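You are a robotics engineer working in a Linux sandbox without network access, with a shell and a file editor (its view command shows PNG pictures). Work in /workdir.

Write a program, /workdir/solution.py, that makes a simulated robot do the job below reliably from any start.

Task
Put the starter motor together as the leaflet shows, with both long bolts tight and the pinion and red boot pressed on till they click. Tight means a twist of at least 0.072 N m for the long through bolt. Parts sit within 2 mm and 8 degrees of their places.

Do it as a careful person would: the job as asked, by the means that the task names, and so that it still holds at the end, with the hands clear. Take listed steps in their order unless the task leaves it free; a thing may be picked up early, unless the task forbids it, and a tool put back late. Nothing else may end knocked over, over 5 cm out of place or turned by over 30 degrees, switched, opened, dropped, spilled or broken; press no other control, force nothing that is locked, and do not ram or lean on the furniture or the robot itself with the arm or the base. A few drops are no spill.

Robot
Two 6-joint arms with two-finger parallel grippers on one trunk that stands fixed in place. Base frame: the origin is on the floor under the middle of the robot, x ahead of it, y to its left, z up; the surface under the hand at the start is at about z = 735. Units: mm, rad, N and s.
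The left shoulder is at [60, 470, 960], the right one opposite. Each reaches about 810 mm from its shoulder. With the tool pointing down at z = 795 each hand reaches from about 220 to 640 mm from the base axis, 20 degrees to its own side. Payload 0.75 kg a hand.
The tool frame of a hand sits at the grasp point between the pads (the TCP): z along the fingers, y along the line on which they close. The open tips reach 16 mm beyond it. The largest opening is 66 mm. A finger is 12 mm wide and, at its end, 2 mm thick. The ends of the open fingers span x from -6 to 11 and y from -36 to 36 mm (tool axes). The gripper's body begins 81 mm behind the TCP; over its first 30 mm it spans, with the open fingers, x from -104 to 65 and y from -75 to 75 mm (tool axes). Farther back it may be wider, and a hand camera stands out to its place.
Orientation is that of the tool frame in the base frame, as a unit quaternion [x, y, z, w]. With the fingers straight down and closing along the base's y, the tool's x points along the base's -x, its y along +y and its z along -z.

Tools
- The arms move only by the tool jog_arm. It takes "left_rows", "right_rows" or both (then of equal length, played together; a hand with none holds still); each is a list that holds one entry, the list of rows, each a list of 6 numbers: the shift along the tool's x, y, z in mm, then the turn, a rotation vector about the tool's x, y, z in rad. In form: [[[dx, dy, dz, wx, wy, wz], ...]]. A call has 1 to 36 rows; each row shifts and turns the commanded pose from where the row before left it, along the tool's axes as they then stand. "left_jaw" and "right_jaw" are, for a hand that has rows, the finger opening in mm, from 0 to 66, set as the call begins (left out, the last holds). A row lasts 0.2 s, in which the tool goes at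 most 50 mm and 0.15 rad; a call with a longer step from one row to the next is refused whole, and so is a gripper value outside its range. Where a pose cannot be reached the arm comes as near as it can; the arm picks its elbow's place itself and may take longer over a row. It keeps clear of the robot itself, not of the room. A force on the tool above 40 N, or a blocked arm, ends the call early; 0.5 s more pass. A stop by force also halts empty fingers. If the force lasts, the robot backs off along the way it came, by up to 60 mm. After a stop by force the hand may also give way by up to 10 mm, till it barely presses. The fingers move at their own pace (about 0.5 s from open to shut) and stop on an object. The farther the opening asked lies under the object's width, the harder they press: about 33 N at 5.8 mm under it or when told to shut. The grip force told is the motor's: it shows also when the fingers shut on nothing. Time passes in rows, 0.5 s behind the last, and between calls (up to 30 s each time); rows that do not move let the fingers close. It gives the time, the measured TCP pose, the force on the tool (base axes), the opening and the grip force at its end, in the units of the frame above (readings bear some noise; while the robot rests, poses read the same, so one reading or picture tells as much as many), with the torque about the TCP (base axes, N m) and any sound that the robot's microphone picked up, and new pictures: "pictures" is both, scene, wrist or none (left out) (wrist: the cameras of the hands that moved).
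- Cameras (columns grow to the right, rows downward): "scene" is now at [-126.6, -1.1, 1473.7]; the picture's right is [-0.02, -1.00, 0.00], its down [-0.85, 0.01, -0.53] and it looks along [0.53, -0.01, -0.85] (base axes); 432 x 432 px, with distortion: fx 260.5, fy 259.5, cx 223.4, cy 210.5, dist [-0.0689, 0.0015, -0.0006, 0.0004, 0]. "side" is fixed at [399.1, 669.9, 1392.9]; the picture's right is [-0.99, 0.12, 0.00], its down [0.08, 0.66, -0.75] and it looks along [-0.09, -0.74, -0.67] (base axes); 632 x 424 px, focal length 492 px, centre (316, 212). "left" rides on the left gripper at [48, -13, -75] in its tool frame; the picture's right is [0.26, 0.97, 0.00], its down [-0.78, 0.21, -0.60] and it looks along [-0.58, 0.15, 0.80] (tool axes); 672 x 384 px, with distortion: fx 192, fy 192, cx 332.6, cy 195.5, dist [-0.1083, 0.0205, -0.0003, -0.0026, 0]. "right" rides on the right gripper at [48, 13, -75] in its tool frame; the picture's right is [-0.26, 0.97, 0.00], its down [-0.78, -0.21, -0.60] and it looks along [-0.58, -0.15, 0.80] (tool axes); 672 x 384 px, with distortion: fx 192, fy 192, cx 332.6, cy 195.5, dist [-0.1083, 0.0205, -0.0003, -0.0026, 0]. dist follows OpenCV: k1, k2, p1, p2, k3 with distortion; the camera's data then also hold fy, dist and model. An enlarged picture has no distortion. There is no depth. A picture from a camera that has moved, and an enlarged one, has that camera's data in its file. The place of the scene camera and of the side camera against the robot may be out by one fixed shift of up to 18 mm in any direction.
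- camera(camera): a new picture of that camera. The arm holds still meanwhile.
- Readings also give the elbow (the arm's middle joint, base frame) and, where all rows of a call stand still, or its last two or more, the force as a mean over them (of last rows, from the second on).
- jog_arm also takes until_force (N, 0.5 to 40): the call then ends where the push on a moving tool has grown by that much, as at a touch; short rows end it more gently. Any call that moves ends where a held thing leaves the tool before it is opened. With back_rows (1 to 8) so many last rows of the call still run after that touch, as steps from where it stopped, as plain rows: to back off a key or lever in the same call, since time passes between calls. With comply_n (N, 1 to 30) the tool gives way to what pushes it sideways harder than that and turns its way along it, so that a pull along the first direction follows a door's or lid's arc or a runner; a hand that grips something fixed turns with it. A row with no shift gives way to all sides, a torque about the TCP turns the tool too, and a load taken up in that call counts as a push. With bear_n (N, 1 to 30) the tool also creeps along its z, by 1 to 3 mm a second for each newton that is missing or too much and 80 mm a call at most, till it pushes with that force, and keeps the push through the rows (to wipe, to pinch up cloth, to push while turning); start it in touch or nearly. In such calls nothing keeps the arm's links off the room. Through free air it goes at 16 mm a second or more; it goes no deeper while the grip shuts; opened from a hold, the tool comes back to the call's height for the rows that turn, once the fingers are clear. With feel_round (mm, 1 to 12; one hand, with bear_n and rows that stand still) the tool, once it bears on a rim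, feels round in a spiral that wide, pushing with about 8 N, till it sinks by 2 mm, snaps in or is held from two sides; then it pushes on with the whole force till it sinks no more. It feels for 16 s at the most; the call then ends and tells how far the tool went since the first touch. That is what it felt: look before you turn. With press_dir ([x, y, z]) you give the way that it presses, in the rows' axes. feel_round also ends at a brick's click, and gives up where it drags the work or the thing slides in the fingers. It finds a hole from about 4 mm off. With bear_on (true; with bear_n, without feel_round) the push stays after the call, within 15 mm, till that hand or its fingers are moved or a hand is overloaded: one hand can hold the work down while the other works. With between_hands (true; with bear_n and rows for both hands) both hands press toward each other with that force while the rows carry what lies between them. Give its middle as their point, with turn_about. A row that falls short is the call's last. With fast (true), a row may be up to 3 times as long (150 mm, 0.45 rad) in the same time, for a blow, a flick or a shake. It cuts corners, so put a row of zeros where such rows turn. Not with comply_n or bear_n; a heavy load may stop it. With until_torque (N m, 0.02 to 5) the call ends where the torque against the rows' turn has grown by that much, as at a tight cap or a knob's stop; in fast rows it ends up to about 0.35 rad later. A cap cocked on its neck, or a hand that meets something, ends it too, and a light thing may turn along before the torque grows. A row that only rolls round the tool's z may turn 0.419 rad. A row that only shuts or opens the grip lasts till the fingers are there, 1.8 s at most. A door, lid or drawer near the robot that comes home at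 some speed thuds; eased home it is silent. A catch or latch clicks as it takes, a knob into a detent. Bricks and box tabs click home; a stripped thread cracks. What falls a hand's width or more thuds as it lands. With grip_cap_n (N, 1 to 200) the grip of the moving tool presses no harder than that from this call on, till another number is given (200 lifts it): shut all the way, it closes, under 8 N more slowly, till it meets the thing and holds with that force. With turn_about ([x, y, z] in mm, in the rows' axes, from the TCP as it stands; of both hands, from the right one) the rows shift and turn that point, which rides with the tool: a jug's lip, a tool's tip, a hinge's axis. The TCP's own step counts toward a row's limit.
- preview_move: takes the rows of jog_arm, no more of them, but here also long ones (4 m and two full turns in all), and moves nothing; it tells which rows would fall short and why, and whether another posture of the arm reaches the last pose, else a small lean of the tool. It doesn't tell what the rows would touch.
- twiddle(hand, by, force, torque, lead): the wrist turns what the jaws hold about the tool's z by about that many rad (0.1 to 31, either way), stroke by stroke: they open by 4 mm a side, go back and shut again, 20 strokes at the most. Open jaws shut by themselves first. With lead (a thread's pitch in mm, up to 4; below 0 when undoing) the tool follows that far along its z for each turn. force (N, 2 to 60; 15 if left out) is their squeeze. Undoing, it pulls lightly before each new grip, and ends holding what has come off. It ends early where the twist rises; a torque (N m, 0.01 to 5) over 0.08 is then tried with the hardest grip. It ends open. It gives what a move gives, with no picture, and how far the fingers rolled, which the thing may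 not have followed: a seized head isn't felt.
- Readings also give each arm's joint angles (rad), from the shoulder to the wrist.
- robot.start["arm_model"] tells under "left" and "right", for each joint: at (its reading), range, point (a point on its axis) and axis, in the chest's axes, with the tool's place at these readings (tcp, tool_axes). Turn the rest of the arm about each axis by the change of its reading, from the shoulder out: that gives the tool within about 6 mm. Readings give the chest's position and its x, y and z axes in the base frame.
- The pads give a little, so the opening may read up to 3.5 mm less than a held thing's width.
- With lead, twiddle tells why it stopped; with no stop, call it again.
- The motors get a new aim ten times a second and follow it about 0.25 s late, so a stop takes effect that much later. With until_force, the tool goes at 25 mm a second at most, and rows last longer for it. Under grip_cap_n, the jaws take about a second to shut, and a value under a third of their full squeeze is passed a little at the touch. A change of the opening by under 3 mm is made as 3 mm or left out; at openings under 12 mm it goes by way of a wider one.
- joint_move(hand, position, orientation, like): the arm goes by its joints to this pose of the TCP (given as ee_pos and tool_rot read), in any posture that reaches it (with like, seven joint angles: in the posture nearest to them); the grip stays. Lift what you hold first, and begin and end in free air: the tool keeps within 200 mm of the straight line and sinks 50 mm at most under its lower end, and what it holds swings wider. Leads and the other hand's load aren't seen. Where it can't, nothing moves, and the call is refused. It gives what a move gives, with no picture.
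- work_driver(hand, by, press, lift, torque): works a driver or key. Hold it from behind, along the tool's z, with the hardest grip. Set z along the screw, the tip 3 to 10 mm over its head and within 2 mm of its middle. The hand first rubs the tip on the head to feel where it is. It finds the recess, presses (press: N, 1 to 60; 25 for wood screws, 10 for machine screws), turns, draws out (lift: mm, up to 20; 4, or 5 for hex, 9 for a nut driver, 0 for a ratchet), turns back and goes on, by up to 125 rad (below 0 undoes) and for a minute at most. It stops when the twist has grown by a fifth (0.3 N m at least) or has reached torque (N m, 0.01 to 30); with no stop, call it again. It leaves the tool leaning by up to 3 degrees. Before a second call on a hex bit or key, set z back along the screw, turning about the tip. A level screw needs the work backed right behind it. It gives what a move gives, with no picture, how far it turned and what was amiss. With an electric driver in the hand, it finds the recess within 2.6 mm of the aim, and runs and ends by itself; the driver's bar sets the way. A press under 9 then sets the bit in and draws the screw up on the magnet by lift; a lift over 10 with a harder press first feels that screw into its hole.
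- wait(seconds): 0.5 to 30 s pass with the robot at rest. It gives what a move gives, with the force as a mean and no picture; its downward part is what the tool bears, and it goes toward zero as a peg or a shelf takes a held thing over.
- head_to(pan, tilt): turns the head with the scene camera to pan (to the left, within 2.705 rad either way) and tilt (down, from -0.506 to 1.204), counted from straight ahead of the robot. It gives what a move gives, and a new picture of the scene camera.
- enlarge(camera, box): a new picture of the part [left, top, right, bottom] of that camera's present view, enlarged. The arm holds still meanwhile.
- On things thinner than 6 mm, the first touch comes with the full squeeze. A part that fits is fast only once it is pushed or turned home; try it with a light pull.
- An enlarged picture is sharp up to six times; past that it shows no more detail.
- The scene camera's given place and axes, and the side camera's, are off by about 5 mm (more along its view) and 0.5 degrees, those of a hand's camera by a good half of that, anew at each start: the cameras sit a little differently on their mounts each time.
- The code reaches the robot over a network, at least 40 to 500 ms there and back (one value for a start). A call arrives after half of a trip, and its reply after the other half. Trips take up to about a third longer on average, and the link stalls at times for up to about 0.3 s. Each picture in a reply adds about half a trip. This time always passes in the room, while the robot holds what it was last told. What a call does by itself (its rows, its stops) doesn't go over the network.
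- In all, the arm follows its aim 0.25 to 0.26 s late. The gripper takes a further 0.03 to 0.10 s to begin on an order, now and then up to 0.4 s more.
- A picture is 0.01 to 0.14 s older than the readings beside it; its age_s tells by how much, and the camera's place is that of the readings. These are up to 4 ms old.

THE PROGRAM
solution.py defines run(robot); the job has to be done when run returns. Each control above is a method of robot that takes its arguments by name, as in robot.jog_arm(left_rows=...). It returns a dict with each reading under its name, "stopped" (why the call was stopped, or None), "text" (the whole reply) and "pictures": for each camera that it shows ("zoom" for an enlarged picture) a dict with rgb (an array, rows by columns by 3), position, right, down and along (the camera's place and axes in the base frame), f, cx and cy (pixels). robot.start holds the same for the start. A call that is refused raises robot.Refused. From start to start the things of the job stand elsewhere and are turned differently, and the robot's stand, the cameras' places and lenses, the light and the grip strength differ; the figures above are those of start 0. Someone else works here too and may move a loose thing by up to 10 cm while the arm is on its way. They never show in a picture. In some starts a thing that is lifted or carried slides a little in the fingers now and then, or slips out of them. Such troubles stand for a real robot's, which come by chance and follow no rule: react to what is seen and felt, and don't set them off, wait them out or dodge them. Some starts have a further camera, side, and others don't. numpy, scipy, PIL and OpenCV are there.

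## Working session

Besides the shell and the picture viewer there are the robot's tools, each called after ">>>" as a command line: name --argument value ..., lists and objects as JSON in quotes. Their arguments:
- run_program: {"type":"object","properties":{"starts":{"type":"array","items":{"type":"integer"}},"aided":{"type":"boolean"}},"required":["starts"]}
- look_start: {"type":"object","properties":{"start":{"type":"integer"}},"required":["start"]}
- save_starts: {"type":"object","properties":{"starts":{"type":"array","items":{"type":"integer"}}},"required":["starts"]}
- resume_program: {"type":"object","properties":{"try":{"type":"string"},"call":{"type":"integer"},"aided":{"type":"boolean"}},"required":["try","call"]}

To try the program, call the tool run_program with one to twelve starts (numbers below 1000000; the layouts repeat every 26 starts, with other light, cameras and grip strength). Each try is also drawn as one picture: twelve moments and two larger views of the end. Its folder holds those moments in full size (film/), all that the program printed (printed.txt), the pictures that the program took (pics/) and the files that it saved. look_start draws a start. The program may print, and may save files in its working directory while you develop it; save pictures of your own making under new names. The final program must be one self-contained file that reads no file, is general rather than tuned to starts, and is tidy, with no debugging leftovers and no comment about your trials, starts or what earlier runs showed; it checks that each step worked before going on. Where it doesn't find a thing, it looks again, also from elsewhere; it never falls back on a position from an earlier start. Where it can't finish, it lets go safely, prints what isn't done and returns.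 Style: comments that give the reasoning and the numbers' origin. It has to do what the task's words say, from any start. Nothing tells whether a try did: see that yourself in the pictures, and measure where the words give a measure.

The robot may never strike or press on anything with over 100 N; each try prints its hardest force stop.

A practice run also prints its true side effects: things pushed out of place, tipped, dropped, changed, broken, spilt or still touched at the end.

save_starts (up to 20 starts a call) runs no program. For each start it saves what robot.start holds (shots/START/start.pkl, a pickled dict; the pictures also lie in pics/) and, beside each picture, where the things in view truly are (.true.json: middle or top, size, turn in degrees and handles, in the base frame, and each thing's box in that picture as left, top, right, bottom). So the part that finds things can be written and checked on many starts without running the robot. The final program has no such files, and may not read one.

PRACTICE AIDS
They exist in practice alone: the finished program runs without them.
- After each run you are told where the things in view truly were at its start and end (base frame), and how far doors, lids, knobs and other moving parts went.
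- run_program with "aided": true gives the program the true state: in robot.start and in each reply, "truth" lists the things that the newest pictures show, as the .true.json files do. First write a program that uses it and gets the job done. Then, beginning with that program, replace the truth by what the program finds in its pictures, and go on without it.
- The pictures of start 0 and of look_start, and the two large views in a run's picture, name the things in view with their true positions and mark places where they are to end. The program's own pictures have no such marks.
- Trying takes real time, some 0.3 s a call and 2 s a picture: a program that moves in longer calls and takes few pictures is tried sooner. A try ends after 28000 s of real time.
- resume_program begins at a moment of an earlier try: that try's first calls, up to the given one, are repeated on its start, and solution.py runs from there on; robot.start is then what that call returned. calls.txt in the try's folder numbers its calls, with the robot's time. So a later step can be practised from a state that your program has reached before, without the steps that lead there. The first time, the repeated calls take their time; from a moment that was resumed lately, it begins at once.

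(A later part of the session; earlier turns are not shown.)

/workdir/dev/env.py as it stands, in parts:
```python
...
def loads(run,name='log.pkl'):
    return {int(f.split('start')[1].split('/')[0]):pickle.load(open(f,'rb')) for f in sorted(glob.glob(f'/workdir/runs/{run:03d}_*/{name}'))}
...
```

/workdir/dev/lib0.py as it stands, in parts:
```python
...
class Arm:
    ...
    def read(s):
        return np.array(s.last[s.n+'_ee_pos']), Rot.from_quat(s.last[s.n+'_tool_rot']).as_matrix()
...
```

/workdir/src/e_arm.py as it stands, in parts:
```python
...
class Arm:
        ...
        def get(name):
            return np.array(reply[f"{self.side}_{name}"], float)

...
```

View /tmp/a.png

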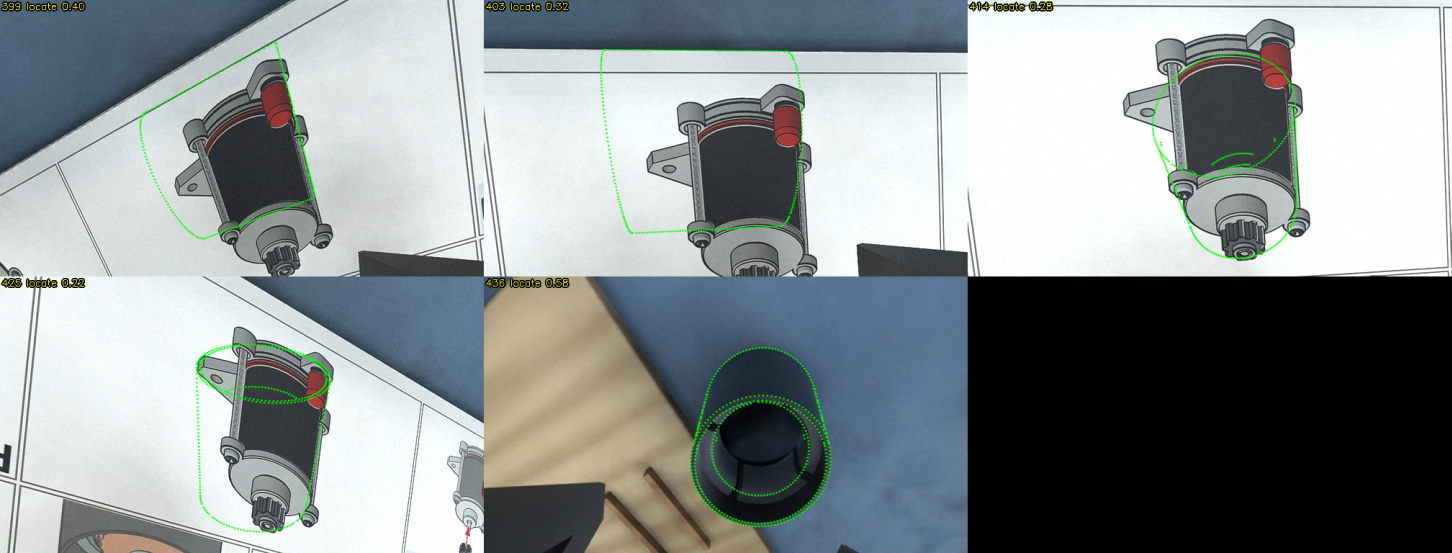

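```bash
cd /workdir; cat dev/th.py dev/st.py; cat > dev/un.py <<'E'
exec(open('/workdir/dev/rd.py').read().split("if __name__")[0])
ims=[]
for s,d in loads(63).items():
    L=d['log']; U=[e for e in L if e.get('what')=='undo']
    if not U: continue
    n0=[e for e in L if e.get('what')=='undo0'][0]; y=n0['y']
    def theta(n):
        tr=[e for e in L if e['tag']=='truth' and e['n']>=n and sum(t[0]=='bolt' for t in e['things'])==2 and any(t[0]=='cover' for t in e['things'])][0]
        B=[t for t in tr['things'] if t[0]=='bracket'] ; C=[t for t in tr['things'] if t[0]=='cover'][0]
        return tr['n'],[(t[2],t[1][2]) for t in tr['things'] if t[0]=='bolt'],C[2]
    print(s,'y',y,theta(n0['n']))
    for e in U:
        r=e['rows']; print('   ',theta(e['n']),'lag*8',(r[:,1]*8).round(3).tolist(),'tq',r[:,2].round(2).tolist())
E
python3 dev/un.py
```

```text
"""th.py RUN START [a-b]: each bolt's true turn against the bracket, whenever it changes"""
exec(open('/workdir/dev/rd.py').read().split("if __name__")[0])
d=pickle.load(open(glob.glob('/workdir/runs/%03d_start%s/log.pkl'%(int(sys.argv[1]),sys.argv[2]))[0],'rb'))
a,b=(map(int,sys.argv[3].split('-')) if len(sys.argv)>3 else (0,1e9))
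last={}; out={1:[],-1:[]}; marks={1:'',-1:''}
for e in d['log']:
    if not a<=e['n']<=b: continue
    if e['tag']=='note' and e['what']=='stroke': marks[int(np.sign(e['y']))]+={.3:'s',.05:'n',.01:'w'}.get(e['twist'],'?')
    if e['tag']!='truth': continue
    T=e['things']; br=[t for t in T if t[0]=='bracket']; c=[t for t in T if t[0]=='cover']
    if not br or not c: continue
    w=rot(Z*(br[0][2]+90)*DEG)@Y
    for t in T:
        if t[0]=='bolt' and np.linalg.norm((np.array(t[1])-c[0][1])[:2])<40 and t[1][2]<795:
            s=int(np.sign((np.array(t[1])-c[0][1])@w)); th=(br[0][2]-t[2])%360
            if s not in last or abs(wrap(th-last[s],360))>=2 or marks[s]:
                out[s].append('%s%d:%.0f'%(marks[s],e['n'],th)); last[s]=th; marks[s]=''
for s in out: print('+-'[s<0],' '.join(out[s]))
"""st.py RUN START: per tightening stroke, what truly turned"""
exec(open('/workdir/dev/rd.py').read().split("if __name__")[0])
def strokes(d):
    L=d['log']; out=[]
    def state(e,s):
        T=e['things']; br=[t for t in T if t[0]=='bracket']; c=[t for t in T if t[0]=='cover']
        if not br or not c: return
        w=rot(Z*(br[0][2]+90)*DEG)@Y
        for t in T:
            if t[0]=='bolt' and np.linalg.norm((np.array(t[1])-c[0][1])[:2])<40 and t[1][2]<795 and np.sign((np.array(t[1])-c[0][1])@w)==s:
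                return br[0][2],t[2],np.array(t[1]),np.array(br[0][1])
    for i,e in enumerate(L):
        if e['tag']=='note' and e['what']=='stroke':
            s=np.sign(e['y'])
            b=next((state(x,s) for x in L[i::-1] if x['tag']=='truth' and state(x,s)),None); a=next((state(x,s) for x in L[i:] if x['tag']=='truth' and state(x,s)),None)
            if a is None or b is None: continue
            calls=[c for c in L[max(0,i-6):i] if c['tag']=='call'][-(2 if e['twist']==.01 else 1):]
            side=min(('left','right'),key=lambda k:calls[-1]['reply'][k+'_grip_width']); r=calls[-1]['reply']
            z=Rotation.from_quat(r[side+'_tool_rot']).as_matrix()[:,2]
            nip=next(x for x in L[i::-1] if x['tag']=='note' and x['what']=='nip')
            st=nip['state']['arms'][side=='right']
            out.append(dict(n=e['n'],s=s,kind={.3:'s',.05:'n',.01:'w'}.get(e['twist'],'?'),side=side,rolled=e['turned']/DEG,motor=wrap(b[0]-a[0],360),bolt=wrap(b[1]-a[1]-e['turned']/DEG/2,360)+e['turned']/DEG/2,
              moved=np.linalg.norm((a[2]-b[2])[:2]),tq=[-np.dot(c['reply'][side+'_wrist_torque'],z) for c in calls],F=e['F'],w=(nip['width'],e['width']),miss=nip['miss'],tilt=math.acos(-z[2])/DEG,
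              reach=np.linalg.norm(np.array(r[side+'_ee_pos'])-200*z-[60,470*(1 if side=='left' else -1),960]),zz=r[side+'_ee_pos'][2]))
    return out
if __name__=='__main__':
    d=pickle.load(open(glob.glob('/workdir/runs/%03d_start%s/log.pkl'%(int(sys.argv[1]),sys.argv[2]))[0],'rb'))
    for o in strokes(d):
        print('%4d %+d %s %s roll %3.0f bolt %4.0f motor %3.0f rel %4.0f moved %2.0f tq %s Fz %4.1f w %s miss %s tilt %.0f reach %.0f z %.1f'%(o['n'],o['s'],o['kind'],o['side'][0],o['rolled'],o['bolt'],o['motor'],o['bolt']-o['motor'],o['moved'],' '.join('%2.0f'%(100*t) for t in o['tq']).ljust(5),o['F'][2],o['w'],fmt(o['miss']),o['tilt'],o['reach'],o['zz']))
130 y 34.0 (923, [(-108.0, 788.0), (-173.0, 788.0)], 94.0)
    (945, [(-69.0, 788.0), (-168.0, 788.0)], 100.0) lag*8 [-0.069, -0.052, -0.055, -0.097, -0.094, -0.045, -0.091] tq [0.08, 0.07, 0.07, 0.08, 0.07, 0.11, 0.09]
    (960, [(-29.0, 788.0), (-166.0, 788.0)], 102.0) lag*8 [-0.089, -0.08, -0.032, -0.023, -0.021, -0.04, -0.063] tq [0.06, 0.05, 0.06, 0.09, 0.03, 0.06, 0.05]
    (974, [(11.0, 788.0), (-166.0, 788.0)], 103.0) lag*8 [-0.033, -0.015, -0.053, -0.022, -0.03, -0.031, -0.026] tq [0.08, 0.04, 0.05, 0.0, 0.03, 0.04, 0.05]
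    (990, [(52.0, 788.0), (-165.0, 788.0)], 103.0) lag*8 [-0.073, -0.045, -0.015, -0.013, -0.013, 0.014, 0.002] tq [-0.01, 0.02, 0.04, 0.04, 0.07, 0.04, -0.04]
131 y -34.0 (851, [(-117.0, 788.0), (171.0, 788.0)], 79.0)
    (869, [(-114.0, 788.0), (176.0, 788.0)], 81.0) lag*8 [-0.107, -0.12, -0.114, -0.131, -0.127, -0.132, -0.111] tq [0.11, 0.08, 0.11, 0.13, 0.16, 0.15, 0.12]
    (885, [(-113.0, 788.0), (-179.0, 788.0)], 83.0) lag*8 [-0.065, -0.079, -0.139, -0.158, -0.083, -0.091, -0.06] tq [0.08, 0.1, 0.13, 0.08, 0.11, 0.08, 0.07]
    (898, [(-112.0, 788.0), (-176.0, 788.0)], 83.0) lag*8 [-0.061, -0.087, -0.089, -0.114, -0.029, -0.06, -0.107] tq [0.07, 0.09, 0.1, 0.12, 0.07, 0.09, 0.13]
    (913, [(-112.0, 788.0), (-173.0, 788.0)], 83.0) lag*8 [-0.042, -0.069, -0.054, -0.084, -0.102, -0.111, -0.126] tq [0.09, 0.06, 0.07, 0.1, 0.07, 0.15, 0.1]
    (928, [(-112.0, 788.0), (-171.0, 788.0)], 83.0) lag*8 [-0.106, -0.103, -0.043, -0.051, -0.069, -0.093, -0.12] tq [0.11, 0.11, 0.05, 0.06, 0.13, 0.11, 0.16]
132 y -34.0 (874, [(-132.0, 788.0), (-173.0, 788.0)], -111.0)
    (893, [(-127.0, 788.0), (-138.0, 788.0)], -105.0) lag*8 [-0.112, -0.051, -0.091, -0.128, -0.14, -0.132, -0.069] tq [0.14, 0.08, 0.09, 0.08, 0.08, 0.08, 0.07]
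    (910, [(-119.0, 788.0), (-99.0, 788.0)], -97.0) lag*8 [-0.137, -0.106, -0.123, -0.107, -0.102, -0.125, -0.077] tq [0.14, 0.09, 0.1, 0.1, 0.04, 0.1, 0.08]
    (924, [(-118.0, 788.0), (-60.0, 788.0)], -96.0) lag*8 [-0.109, -0.088, -0.103, -0.103, -0.037, -0.078, -0.085] tq [0.12, 0.11, 0.1, 0.09, 0.03, 0.11, 0.08]
    (939, [(-118.0, 788.0), (-20.0, 788.0)], -95.0) lag*8 [-0.059, -0.082, -0.076, -0.061, -0.057, -0.034, -0.031] tq [0.08, 0.06, 0.09, 0.03, 0.07, 0.05, -0.0]
135 y -34.0 (1020, [(119.0, 788.0), (-152.0, 788.0)], 72.0)
    (1038, [(117.0, 788.0), (-146.0, 788.0)], 70.0) lag*8 [-0.093, -0.086, -0.082, -0.077, -0.069, -0.035, -0.097] tq [0.07, 0.1, 0.06, 0.07, 0.11, 0.06, 0.14]
    (1056, [(116.0, 788.0), (-144.0, 788.0)], 68.0) lag*8 [-0.079, -0.061, -0.08, -0.076, -0.061, -0.07, -0.047] tq [0.09, 0.17, 0.1, 0.08, 0.11, 0.08, 0.13]
    (1071, [(117.0, 788.0), (-107.0, 788.0)], 71.0) lag*8 [-0.046, -0.053, -0.063, -0.013, -0.044, -0.074, -0.035] tq [0.11, 0.12, 0.11, 0.09, 0.07, 0.07, 0.09]
    (1086, [(119.0, 788.0), (-67.0, 788.0)], 73.0) lag*8 [-0.052, -0.035, -0.038, 0.034, -0.031, -0.006, 0.011] tq [0.07, 0.05, 0.06, 0.04, 0.06, 0.05, 0.03]
    (1101, [(121.0, 788.0), (-26.0, 788.0)], 75.0) lag*8 [-0.023, 0.013, -0.004, 0.007, -0.01, 0.007, 0.0] tq [0.06, 0.07, 0.07, 0.06, 0.01, 0.05, 0.08]
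136 y 34.0 (1017, [(49.0, 788.0), (-158.0, 788.0)], 76.0)
    (1038, [(60.0, 788.0), (-150.0, 788.0)], 83.0) lag*8 [-0.041, -0.08, -0.108, -0.107, -0.122, -0.119, -0.096] tq [0.02, 0.13, 0.11, 0.15, 0.14, 0.06, 0.1]
    (1053, [(69.0, 788.0), (-144.0, 788.0)], 89.0) lag*8 [-0.023, -0.004, -0.073, -0.047, -0.112, -0.094, -0.107] tq [0.03, 0.03, 0.1, 0.12, 0.11, 0.18, 0.11]
    (1068, [(79.0, 788.0), (-138.0, 788.0)], 96.0) lag*8 [-0.073, -0.073, -0.042, -0.045, -0.083, -0.045, -0.052] tq [0.13, 0.09, 0.12, 0.09, 0.07, 0.09, 0.12]
    (1088, [(86.0, 788.0), (-135.0, 788.0)], 98.0) lag*8 [-0.002, -0.036, -0.089, -0.075, -0.065, -0.098, 0.006] tq [0.09, 0.08, 0.11, 0.14, 0.12, 0.13, 0.11]
    (1104, [(90.0, 788.0), (-134.0, 788.0)], 99.0) lag*8 [-0.012, -0.021, -0.11, -0.075, -0.064, -0.059, -0.041] tq [0.03, 0.08, 0.12, 0.17, 0.12, 0.12, 0.11]
141 y -34.0 (757, [(-136.0, 788.0), (148.0, 788.0)], 72.0)
    (775, [(-136.0, 788.0), (153.0, 788.0)], 72.0) lag*8 [-0.05, -0.017, -0.055, -0.019, -0.032, -0.015, -0.029] tq [0.09, 0.06, 0.1, 0.12, 0.11, 0.09, 0.08]
    (791, [(-136.0, 788.0), (157.0, 788.0)], 71.0) lag*8 [-0.019, 0.008, -0.072, -0.025, -0.034, -0.034, 0.006] tq [0.11, 0.07, 0.1, 0.1, 0.09, 0.12, 0.06]
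    (808, [(-136.0, 788.0), (161.0, 788.0)], 71.0) lag*8 [-0.077, -0.066, -0.096, -0.092, -0.09, -0.085, -0.114] tq [0.05, 0.02, 0.1, 0.09, 0.04, 0.04, 0.12]
    (822, [(-136.0, 788.0), (166.0, 788.0)], 71.0) lag*8 [-0.089, -0.06, -0.119, -0.079, -0.056, -0.103, -0.022] tq [0.1, 0.11, 0.11, 0.1, 0.11, 0.09, 0.1]
    (836, [(-136.0, 788.0), (171.0, 788.0)], 71.0) lag*8 [-0.059, -0.067, -0.077, -0.045, -0.106, -0.077, -0.022] tq [0.04, 0.08, 0.11, 0.12, 0.16, 0.1, 0.07]
142 y -34.0 (849, [(169.0, 788.0), (-176.0, 788.0)], -127.0)
    (867, [(169.0, 788.0), (-173.0, 788.0)], -127.0) lag*8 [-0.081, -0.03, -0.059, -0.075, -0.065, -0.06, -0.055] tq [0.09, 0.07, 0.1, 0.06, 0.07, 0.05, 0.07]
    (884, [(175.0, 788.0), (-163.0, 788.0)], -121.0) lag*8 [-0.057, -0.068, -0.071, -0.049, -0.073, -0.047, -0.045] tq [0.11, 0.09, 0.1, 0.12, 0.12, 0.07, 0.08]
    (905, [(-175.0, 788.0), (-149.0, 788.0)], -111.0) lag*8 [-0.055, -0.066, -0.031, -0.045, -0.044, -0.054, -0.03] tq [0.12, 0.15, 0.09, 0.06, 0.05, 0.09, 0.13]
    (920, [(-174.0, 788.0), (-145.0, 788.0)], -110.0) lag*8 [-0.017, -0.023, -0.038, -0.031, -0.02, 0.005, -0.035] tq [0.05, 0.08, 0.08, 0.06, 0.03, 0.07, 0.14]
    (936, [(-170.0, 788.0), (-137.0, 788.0)], -106.0) lag*8 [-0.066, -0.047, -0.046, -0.028, 0.023, -0.029, 0.023] tq [0.08, 0.14, 0.12, 0.09, 0.05, 0.07, 0.08]
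144 y 34.0 (928, [(-138.0, 788.0), (-160.0, 788.0)], -93.0)
    (957, [(-111.0, 788.0), (-160.0, 788.0)], -93.0) lag*8 [-0.054, -0.027, -0.056, -0.027, -0.097, -0.048, -0.07] tq [0.08, 0.07, 0.0, 0.06, 0.07, 0.08, 0.1]
    (980, [(-72.0, 788.0), (-160.0, 788.0)], -94.0) lag*8 [-0.084, -0.039, -0.006, -0.066, -0.024, -0.011, -0.022] tq [0.13, 0.05, 0.04, 0.1, 0.06, 0.09, 0.01]
    (1005, [(-32.0, 788.0), (-160.0, 788.0)], -93.0) lag*8 [-0.04, -0.019, -0.032, -0.015, -0.03, -0.009, 0.016] tq [0.08, 0.06, 0.08, 0.06, 0.03, 0.06, 0.07]
    (1030, [(8.0, 788.0), (-160.0, 788.0)], -94.0) lag*8 [-0.005, -0.028, 0.009, -0.006, 0.012, -0.021, 0.032] tq [0.02, 0.02, 0.01, 0.04, 0.04, 0.05, 0.02]
146 y 34.0 (835, [(91.0, 788.0), (179.0, 788.0)], -119.0)
    (859, [(102.0, 788.0), (-175.0, 788.0)], -114.0) lag*8 [-0.061, -0.019, -0.014, -0.059, -0.075, -0.089, -0.085] tq [0.13, 0.1, 0.1, 0.12, 0.13, 0.17, 0.11]
    (875, [(115.0, 788.0), (-167.0, 788.0)], -106.0) lag*8 [-0.018, -0.018, -0.056, -0.071, -0.05, -0.067, -0.057] tq [0.14, 0.11, 0.12, 0.13, 0.12, 0.17, 0.12]
    (892, [(123.0, 788.0), (-163.0, 788.0)], -102.0) lag*8 [-0.061, -0.034, -0.052, -0.052, 0.012, -0.04, -0.013] tq [0.08, 0.14, 0.14, 0.11, 0.13, 0.14, 0.08]
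    (909, [(130.0, 788.0), (-161.0, 788.0)], -99.0) lag*8 [-0.074, -0.063, -0.036, -0.058, -0.012, -0.038, -0.05] tq [0.16, 0.16, 0.13, 0.12, 0.1, 0.13, 0.13]
    (924, [(135.0, 788.0), (-160.0, 788.0)], -99.0) lag*8 [-0.005, 0.001, -0.018, -0.014, -0.037, -0.046, -0.043] tq [0.1, 0.12, 0.12, 0.12, 0.18, 0.15, 0.16]
```

```bash
cd /workdir && ls src dev && wc -l src/* && cat src/a_geom.py src/e_arm.py
```

```text
dev:
a1.py
a2.py
a3.py
aim.py
an5.py
bias.py
bo.py
br.py
bt.py
build.sh
ca.py
env.py
err0.pkl
errm.py
f1.py
f2.py
f3.py
f4.py
fing.py
g1.py
g2.py
g3.py
g4.py
g5.py
g6.py
g7.py
hand.py
hand2.py
helpers.py
hv.py
hv2.py
hv3.py
last.py
layouts.py
lib0.py
lint.py
mon.sh
mont.py
mount.py
p2.py
p3.py
p4.py
parts.py
pb.py
pl.py
plat.py
plat2.py
r1.py
r2.py
rd.py
reach.py
refine.py
s0.py
sc.py
scale.py
shape.py
show.py
smoke.py
st.py
t1.py
t2.py
t3.py
t4.py
t5.py
t6.py
t7.py
t8.py
th.py
tq.py
tr.py
un.py
x1.py
x2.py
x3.py

src:
a_geom.py
b_shapes.py
c_view.py
d_hand.py
e_arm.py
f_parts.py
g_room.py
h_calibrate.py
i_find.py
j_plan.py
k_steps.py
l_hands.py
m_fit.py
n_job.py
z_run.py
    84 src/a_geom.py
   187 src/b_shapes.py
   211 src/c_view.py
    39 src/d_hand.py
   323 src/e_arm.py
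   149 src/f_parts.py
   149 src/g_room.py
    77 src/h_calibrate.py
   211 src/i_find.py
   204 src/j_plan.py
   260 src/k_steps.py
   134 src/l_hands.py
   300 src/m_fit.py
   311 src/n_job.py
    14 src/z_run.py
  2653 total
import contextlib
import functools
import itertools
import math
from typing import NamedTuple

import cv2
import numpy as np
from scipy.optimize import least_squares
from scipy.spatial import ConvexHull
from scipy.spatial.transform import Rotation

# ---------------------------------------------------------------------------
# Poses: 4 x 4 matrices, lengths in mm
# ---------------------------------------------------------------------------

X, Y, Z = np.eye(3)
DEG = math.pi / 180


def unit(v):
    v = np.asarray(v, float)
    return v / (np.linalg.norm(v, axis=-1, keepdims=True) + 1e-12)


def rot(vector):
    return cv2.Rodrigues(np.asarray(vector, float))[0]


def rotvec(matrix):
    return Rotation.from_matrix(matrix).as_rotvec()


def pose(position=(0, 0, 0), axes=np.eye(3)):
    T = np.eye(4)
    T[:3, :3] = axes
    T[:3, 3] = position
    return T


def inv(T):
    return pose(-T[:3, :3].T @ T[:3, 3], T[:3, :3].T)


def apply(T, points):
    return np.asarray(points, float) @ T[:3, :3].T + T[:3, 3]


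def spin(angle):
    return pose(axes=rot(Z * angle))


def up(height):
    return pose(Z * height)


def nudge(T, step):
    """T shifted by step[:3] and turned about its own origin by step[3:]."""
    return pose(T[:3, 3] + step[:3], rot(step[3:]) @ T[:3, :3])


def gap(A, B):
    """The step that takes A to B."""
    return np.r_[B[:3, 3] - A[:3, 3], rotvec(B[:3, :3] @ A[:3, :3].T)]


def angle_between(a, b):
    return math.atan2(np.linalg.norm(np.cross(a, b)), np.dot(a, b))


def align(a, b):
    """The least rotation that takes direction a to direction b."""
    axis = np.cross(a, b)
    if np.linalg.norm(axis) < 1e-9:
        axis = np.cross(a, X if abs(a[0]) < 0.9 else Y)
    return rot(unit(axis) * angle_between(a, b))


def wrap(angle, period=2 * math.pi):
    return (angle + period / 2) % period - period / 2


def heading(T):
    return math.atan2(T[1, 0], T[0, 0])


# ---------------------------------------------------------------------------
# One arm: its kinematics, their errors, and moves that allow for joint friction
# ---------------------------------------------------------------------------

MOVING_JOINTS = [0, 1, 3, 4, 5, 6]  # the model's third joint is rigid
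WAIST, SHOULDER, ELBOW, FOREARM, PITCH, ROLL = range(6)
UPPER_ARM, LOWER_ARM, HAND_LENGTH = 306.0, 300.0, 200.0  # from the arm model
STRETCH = 597.0  # shoulder to wrist: the elbow is then still bent by 20 degrees
LEAST_RISE = 10 * DEG  # of the upper arm: the shoulder's range ends at 8.7 degrees
# How far the true arm may differ from the read one: offset, sag and play of the six joints (rad;
# the makers speak of 2 to 6 degrees), a shift of the whole arm (mm), and the hand's seat (mm, rad).
ERROR_SPREAD = np.r_[0.02, 0.015, 0.015, 0.04, 0.03, 0.06, [0.01] * 6, [0.004] * 6, [15] * 3, [1] * 3, [0.005] * 3]
STIFFNESS = np.array([143, 220, 340, 62, 148, 8]) * 1e3  # of the joints, N mm per rad; from pressing on the bench


class Trouble(Exception):
    """A step did not go as it should."""


class Lost(Trouble):
    """The motor is not where it was last seen."""


class Missing(Trouble):
    """A part is nowhere on the bench."""


class Stopped(Trouble):
    """The robot ended a move early."""


class Arm:
    """Joint angles q are always as the motors read them. The true hand lies
    where `true_pose` puts it, once `errors` has been calibrated."""

    def __init__(self, robot, side):
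        self.robot, self.side = robot, side
        model = robot.start["arm_model"][side]
        chest = pose(robot.start["chest position"], np.array(robot.start["chest axes"]).T)
        self.rest = np.array(model["at"])[MOVING_JOINTS]
        self.limits = np.array(model["range"])[MOVING_JOINTS]
        self.points = apply(chest, np.array(model["point"])[MOVING_JOINTS])
        self.axes = unit(np.array(model["axis"])[MOVING_JOINTS] @ chest[:3, :3].T)
        self.home = chest @ pose(model["tcp"], Rotation.from_matrix(np.array(model["tool_axes"]).T).as_matrix())
        self.errors = np.zeros(len(ERROR_SPREAD))
        self.drift = np.zeros(6)  # what `dead_band` has learned of this arm
        self.hold, self.clicks = None, 0
        self.take(robot.start)
        self.aim, self.aim_known = self.read, False
        self.lens = robot.start["pictures"][side]
        self.mount = self.told_mount = inv(self.read) @ camera_pose(self.lens)

    # -- kinematics

    def forward(self, q, jacobian=False):
        R, t, axes, points = np.eye(3), np.zeros(3), [], []
        for axis, point, turn in zip(self.axes, self.points, q - self.rest):
            axes.append(R @ axis)
            points.append(R @ point + t)
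            step = rot(axis * turn)
            t, R = t + R @ (point - step @ point), R @ step
        T = pose(t, R) @ self.home
        if not jacobian:
            return T
        axes, arms = np.array(axes).T, (T[:3, 3] - np.array(points)).T
        return T, np.vstack([axes[[1, 2, 0]] * arms[[2, 0, 1]] - axes[[2, 0, 1]] * arms[[1, 2, 0]], axes])

    def inverse(self, T, q):
        """The angles near q at which the model gives T; None if it is out of reach."""
        scale = np.array([1, 1, 1, HAND_LENGTH, HAND_LENGTH, HAND_LENGTH])
        q = np.array(q, float)
        for _ in range(40):
            now, J = self.forward(q, True)
            miss, J = gap(now, T) * scale, J * scale[:, None]
            if np.abs(miss).max() < 0.01:
                return q
            step = np.linalg.solve(J.T @ J + np.eye(6), J.T @ miss)
            q += step * min(1, 0.3 / np.abs(step).max())
        return None

    def offsets(self, q, errors):
        """True minus read joint angles: a fixed part, and sag and play under the hand's weight."""
        T, J = self.forward(q, True)
        x, y = -0.5 * HAND_LENGTH * T[:2, 2]
        lever = J[2] + J[3] * y - J[4] * x
        return errors[:6] + errors[6:12] * lever / 400 + errors[12:18] * np.tanh(lever / 15)

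    def true_pose(self, q, errors=None):
        e = self.errors if errors is None else errors
        return pose(e[18:21]) @ self.forward(q + self.offsets(q, e)) @ pose(e[21:24], rot(e[24:27]))

    def solve(self, T, near=None):
        """The read angles that bring the true hand to T: next to `near`, or else with the elbow up."""
        e = self.errors
        T = pose(-e[18:21]) @ T @ inv(pose(e[21:24], rot(e[24:27])))
        if near is None:
            was, new = (wrist_of(P) - self.points[SHOULDER] for P in (self.home, T))
            swing = wrap(math.atan2(new[1], new[0]) - math.atan2(was[1], was[0]))
            near = np.array([self.rest[WAIST] + swing * self.axes[WAIST, 2], 0.6, 1.4, 0, 1.0, 0])
            near[ROLL] = heading(inv(self.forward(near)) @ T) * (self.axes[ROLL] @ self.home[:3, 2])
        true = self.inverse(T, near + self.offsets(near, e))
        q = None if true is None else true - self.offsets(true - self.offsets(near, e), e)
        if q is None or (q < self.limits[:, 0]).any() or (q > self.limits[:, 1]).any():
            raise Trouble(f"the {self.side} arm cannot reach")
        return q

    @property
    def shoulder(self):
        return self.points[SHOULDER] + self.errors[18:21]

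    def strain(self, T):
        """For an array of tool poses: about 0 if easy, more near the arm's limits, inf beyond them."""
        fingers_way, reach = T[..., :3, 2], wrist_of(T) - self.shoulder
        d = np.linalg.norm(reach, axis=-1)
        rise, slope = (np.arcsin(reach[..., 2] / d) + way * np.arccos(np.clip((d * d + a * a - b * b) / (2 * d * a), -1, 1))
                       for way, a, b in ((1, UPPER_ARM, LOWER_ARM), (-1, LOWER_ARM, UPPER_ARM)))
        forearm = unit(reach * [1, 1, 0]) * np.cos(slope)[..., None] + Z * np.sin(slope)[..., None]
        hinge = unit(np.cross(forearm, fingers_way))
        pitch, roll, twist = (np.arccos(np.clip((a * b).sum(-1), -1, 1)) for a, b in (
            (forearm, fingers_way), (hinge, T[..., :3, 1]), (hinge, unit(np.cross(Z, reach)))))
        # The straighter the elbow, the less exactly the hand comes to rest.
        cost = (np.maximum(d - 520, 0) / 25) ** 2 + (np.maximum(np.abs(pitch - 1.1) - 0.5, 0) / 0.15) ** 2
        # The wrist locks up when straight, and the hand meets the forearm when bent far.
        able = (d < STRETCH) & (d > 260) & (rise > LEAST_RISE) & (pitch > 0.3) & (pitch < 1.8) & (roll < 2.75) & (twist < 1.5)
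        return np.where(able, cost + (roll / 2) ** 4 + twist ** 2, np.inf)

    def within_reach(self, T):
        """T, drawn toward the shoulder as far as it has to be."""
        reach = wrist_of(T) - self.shoulder
        excess = np.linalg.norm(reach[:2]) - math.sqrt(max(STRETCH ** 2 - reach[2] ** 2, 0))
        return pose(-unit(reach * [1, 1, 0]) * max(excess, 0)) @ T

    # -- readings and pictures

    def take(self, reply):
        def get(name):
            return np.array(reply[f"{self.side}_{name}"], float)

        self.reply = reply
        self.clicks += any(sound in str(reply.get("heard")) for sound in ("snap", "click"))
        self.read = pose(get("ee_pos"), Rotation.from_quat(get("tool_rot")).as_matrix())
        # Angles and orientation are good to 0.7 mrad, the position to 0.05 mm: weigh them so.
        angles = get("joint angles")[MOVING_JOINTS]
        T, J = self.forward(angles, True)
        weight = np.repeat([7e-4 / 0.05, 1], 3) ** 2
        self.q = angles + np.linalg.solve(J.T * weight @ J + np.eye(6), J.T * weight @ gap(T, self.read))
        self.force, self.width, self.squeeze = get("contact_force"), float(get("grip_width")), float(get("grip_force"))
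        return reply

    @property
    def tool(self):
        return self.true_pose(self.q)

    @property
    def rolled(self):
        """How far the wrist is rolled about the tool's z."""
        return self.q[ROLL] * np.sign(self.axes[ROLL] @ self.home[:3, 2])

    def view_of(self, picture):
        q = self.inverse(camera_pose(picture) @ inv(self.told_mount), self.q)
        self.q = self.q if q is None else q
        view = View(picture, self.tool @ self.mount)
        view.q, view.tool, view.near = self.q, self.tool, [(fingers(self.width), self.tool)]
        return view

    def look(self, points):
        """A picture, enlarged to just hold these points."""
        frame = zoom_frame(View(self.lens, self.tool @ self.mount), points)
        return self.view_of(self.robot.enlarge(camera=self.side, box=frame)["pictures"]["zoom"])

    # -- moves

    def play(self, commands, jaw=None, **options):
        """Command these joint angles, one row each."""
        if jaw is not None:
            options[f"{self.side}_jaw"] = float(np.clip(jaw, 0, 66))
        rows = []
        for q in commands:
            start = self.aim
            whole = gap(start, self.forward(q))
            parts = max(1, math.ceil(np.linalg.norm(whole[:3]) / 49), math.ceil(np.linalg.norm(whole[3:]) / 0.148))
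            for k in range(parts):
                step = inv(self.aim) @ nudge(start, whole * (k + 1) / parts)
                # The robot reads rows to 0.1 mm and 0.1 mrad; its aim is the sum of what it read.
                shift, turn = step[:3, 3].round(1), rotvec(step[:3, :3]).round(4)
                self.aim = self.aim @ pose(shift, rot(turn))
                rows.append([*shift.tolist(), *turn.tolist()])
        self.send(rows, **options)

    def send(self, rows, **options):
        for first in range(0, len(rows), 36):
            try:
                self.take(self.robot.jog_arm(**{f"{self.side}_rows": [rows[first:first + 36]]}, **options))
            except self.robot.Refused as refusal:
                self.lose_aim()
                raise Trouble(f"a move was refused: {refusal}")
            if self.reply["stopped"] or "out of reach" in self.reply["text"]:
                self.lose_aim()
                raise Stopped(f"the {self.side} arm stopped: {self.reply['stopped'] or 'out of reach'}")

    def lose_aim(self):
        """The robot has set the aim itself, to about where the hand is."""
        self.aim, self.aim_known = self.read, False

    def find_aim(self):
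        """Only joint_move sets the aim outright: send it to where the hand already is."""
        if not self.aim_known:
            aim = self.forward(self.q + self.dead_band(self.q)[0])
            place, turn = aim[:3, 3].round(1), Rotation.from_matrix(aim[:3, :3]).as_quat().round(4)
            try:
                self.take(self.robot.joint_move(hand=self.side, position=place.tolist(), orientation=turn.tolist()))
            except self.robot.Refused:
                return
            self.aim, self.aim_known = pose(place, Rotation.from_quat(turn).as_matrix()), True

    def dead_band(self, q):
        """A joint stays put while its command lies within `friction` of its angle plus `sag`.
        The figures (mrad) come from moving each joint to and fro at several reaches."""
        T, J = self.forward(q, True)
        reach = np.linalg.norm((T[:3, 3] - 150 * T[:3, 2] - self.points[SHOULDER])[:2])
        sag = np.array([0, 2.9 - 0.059 * reach, -4.7, 0, -1.3, 0]) + [0, 0, 0, 0.03, 0.035, 0] * J[2]
        friction = np.array([2.3, 7 + 0.0272 * reach, 6, 2.1, 4, 2.4])
        return sag / 1000 + self.drift, friction / 1000

    def follow(self, angles, free=True, **options):
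        """Take the joints through these angles, each command leading its joint by the
        friction. The last row takes the lead off again, or the joints would creep on."""
        self.find_aim()
        start, last, way, commands = self.q, self.q, np.zeros(6), []
        for q in angles:
            moves = np.abs(q - last) > 6e-4
            way, last = np.where(moves, np.sign(q - last), way), np.where(moves, q, last)
            sag, friction = self.dead_band(q)
            commands.append(q + sag + way * friction)
        self.play(commands + commands[-1:] * 2 + [angles[-1] + sag], **options)
        if free:
            slid = (np.abs(self.q - start) > 0.012) & (np.arange(6) != ROLL)
            self.drift = np.clip(self.drift + 0.15 * slid * np.clip(angles[-1] - self.q, -0.005, 0.005), -0.01, 0.01)
            # Friction explains no wider miss: the robot's aim has then crept away from the sum of the rows.
            miss = gap(self.read, self.forward(angles[-1]))
            if np.linalg.norm(miss[:3]) > 4 or np.linalg.norm(miss[3:]) > DEG:
                self.aim_known = False

    def line(self, T, start=None, pace=12.0):
        """Joint angles along the straight way to T."""
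        q = self.q if start is None else start
        begin = self.true_pose(q)
        whole, angles = gap(begin, T), []
        for share in eased(max(np.linalg.norm(whole[:3]) / pace, np.linalg.norm(whole[3:]) / 0.08)):
            q = self.solve(nudge(begin, whole * share), q)
            angles.append(q)
        return angles

    def sweep(self, start, end):
        """Joint angles along the even turn of all joints from start to end."""
        way = np.linalg.norm(self.forward(end)[:3, 3] - self.forward(start)[:3, 3])
        return [start + (end - start) * share for share in eased(max(way / 32, np.abs(end - start).max() / 0.1))]

    def go(self, T, pace=12.0, **options):
        self.follow(self.line(T, pace=pace), **options)

    def bear(self, push, rows=3):
        """Press straight down from where the hand is. Each joint's command is set off by what
        the push will bend it, so the hand stays put; friction takes up some 7 N of the push."""
        self.find_aim()
        lever = self.forward(self.q, True)[1][2]
        self.play([self.q + self.dead_band(self.q)[0] - lever * push / STIFFNESS] * rows)

    def roll(self, angle, pace=0.41, **options):
        """Turn the hand about its own axis, all else at rest."""
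        count = max(math.ceil(abs(angle) / pace), 1)
        step = round(angle / count, 4)
        self.aim = self.aim @ spin(step * count)
        self.send([[0, 0, 0, 0, 0, step]] * count, **options)

    def set_jaw(self, opening, rows=3, **options):
        self.send([[0] * 6] * rows, **{f"{self.side}_jaw": opening}, **options)

    def settle(self, T, point, across, along, tries):
        """Bring a point of the hand to where it lies for the tool pose T. Each call lands
        about 0.45 mm off at random, so it may take a few; the demands ease off as they go."""
        steady = np.zeros(3)
        for count, ease in enumerate(np.linspace(1, 1.6, tries)):
            miss = apply(T, point) - apply(self.tool, point)
            turned = np.abs(gap(self.tool, T)[3:]).max()
            if math.hypot(*miss[:2]) < across * ease and abs(miss[2]) < along * ease and turned < DEG * ease:
                return
            # What stays of the miss from call to call is made up for.
            steady = np.clip(steady + 0.25 * miss * (count > 0), -1.2, 1.2)
            self.go(pose(steady) @ T)


def wrist_of(T):
    return T[..., :3, 3] - HAND_LENGTH * T[..., :3, 2]


def eased(steps):
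    """Shares of a way of so many full steps, starting and ending gently."""
    if steps < 0.6:
        return np.ones(1)
    n = math.ceil(steps) + 2
    speed = np.minimum(np.minimum(np.arange(n) + 1, n - np.arange(n) - 0.4), 2.5)
    return np.cumsum(speed) / speed.sum()


def zoom_frame(view, points):
    """The box in the camera's whole field that holds the points, in the field's own shape."""
    pixels = view.project(points)
    size = np.array([view.width, view.height])
    low, high = np.clip(pixels.min(0), 0, size), np.clip(pixels.max(0), 0, size)
    half = size * np.clip(((high - low) / size).max(), 1 / 6, 1) / 2
    middle = np.clip((low + high) / 2, half, size - half)
    return [int(round(v)) for v in (*(middle - half), *(middle + half))]


CUBE_DIRECTIONS = unit([d for d in itertools.product((-1, 0, 1), repeat=3) if any(d)])


def ball(centre, radius):
    """Points that stand for a ball, to frame a picture with."""
    return np.asarray(centre) + radius * CUBE_DIRECTIONS
```

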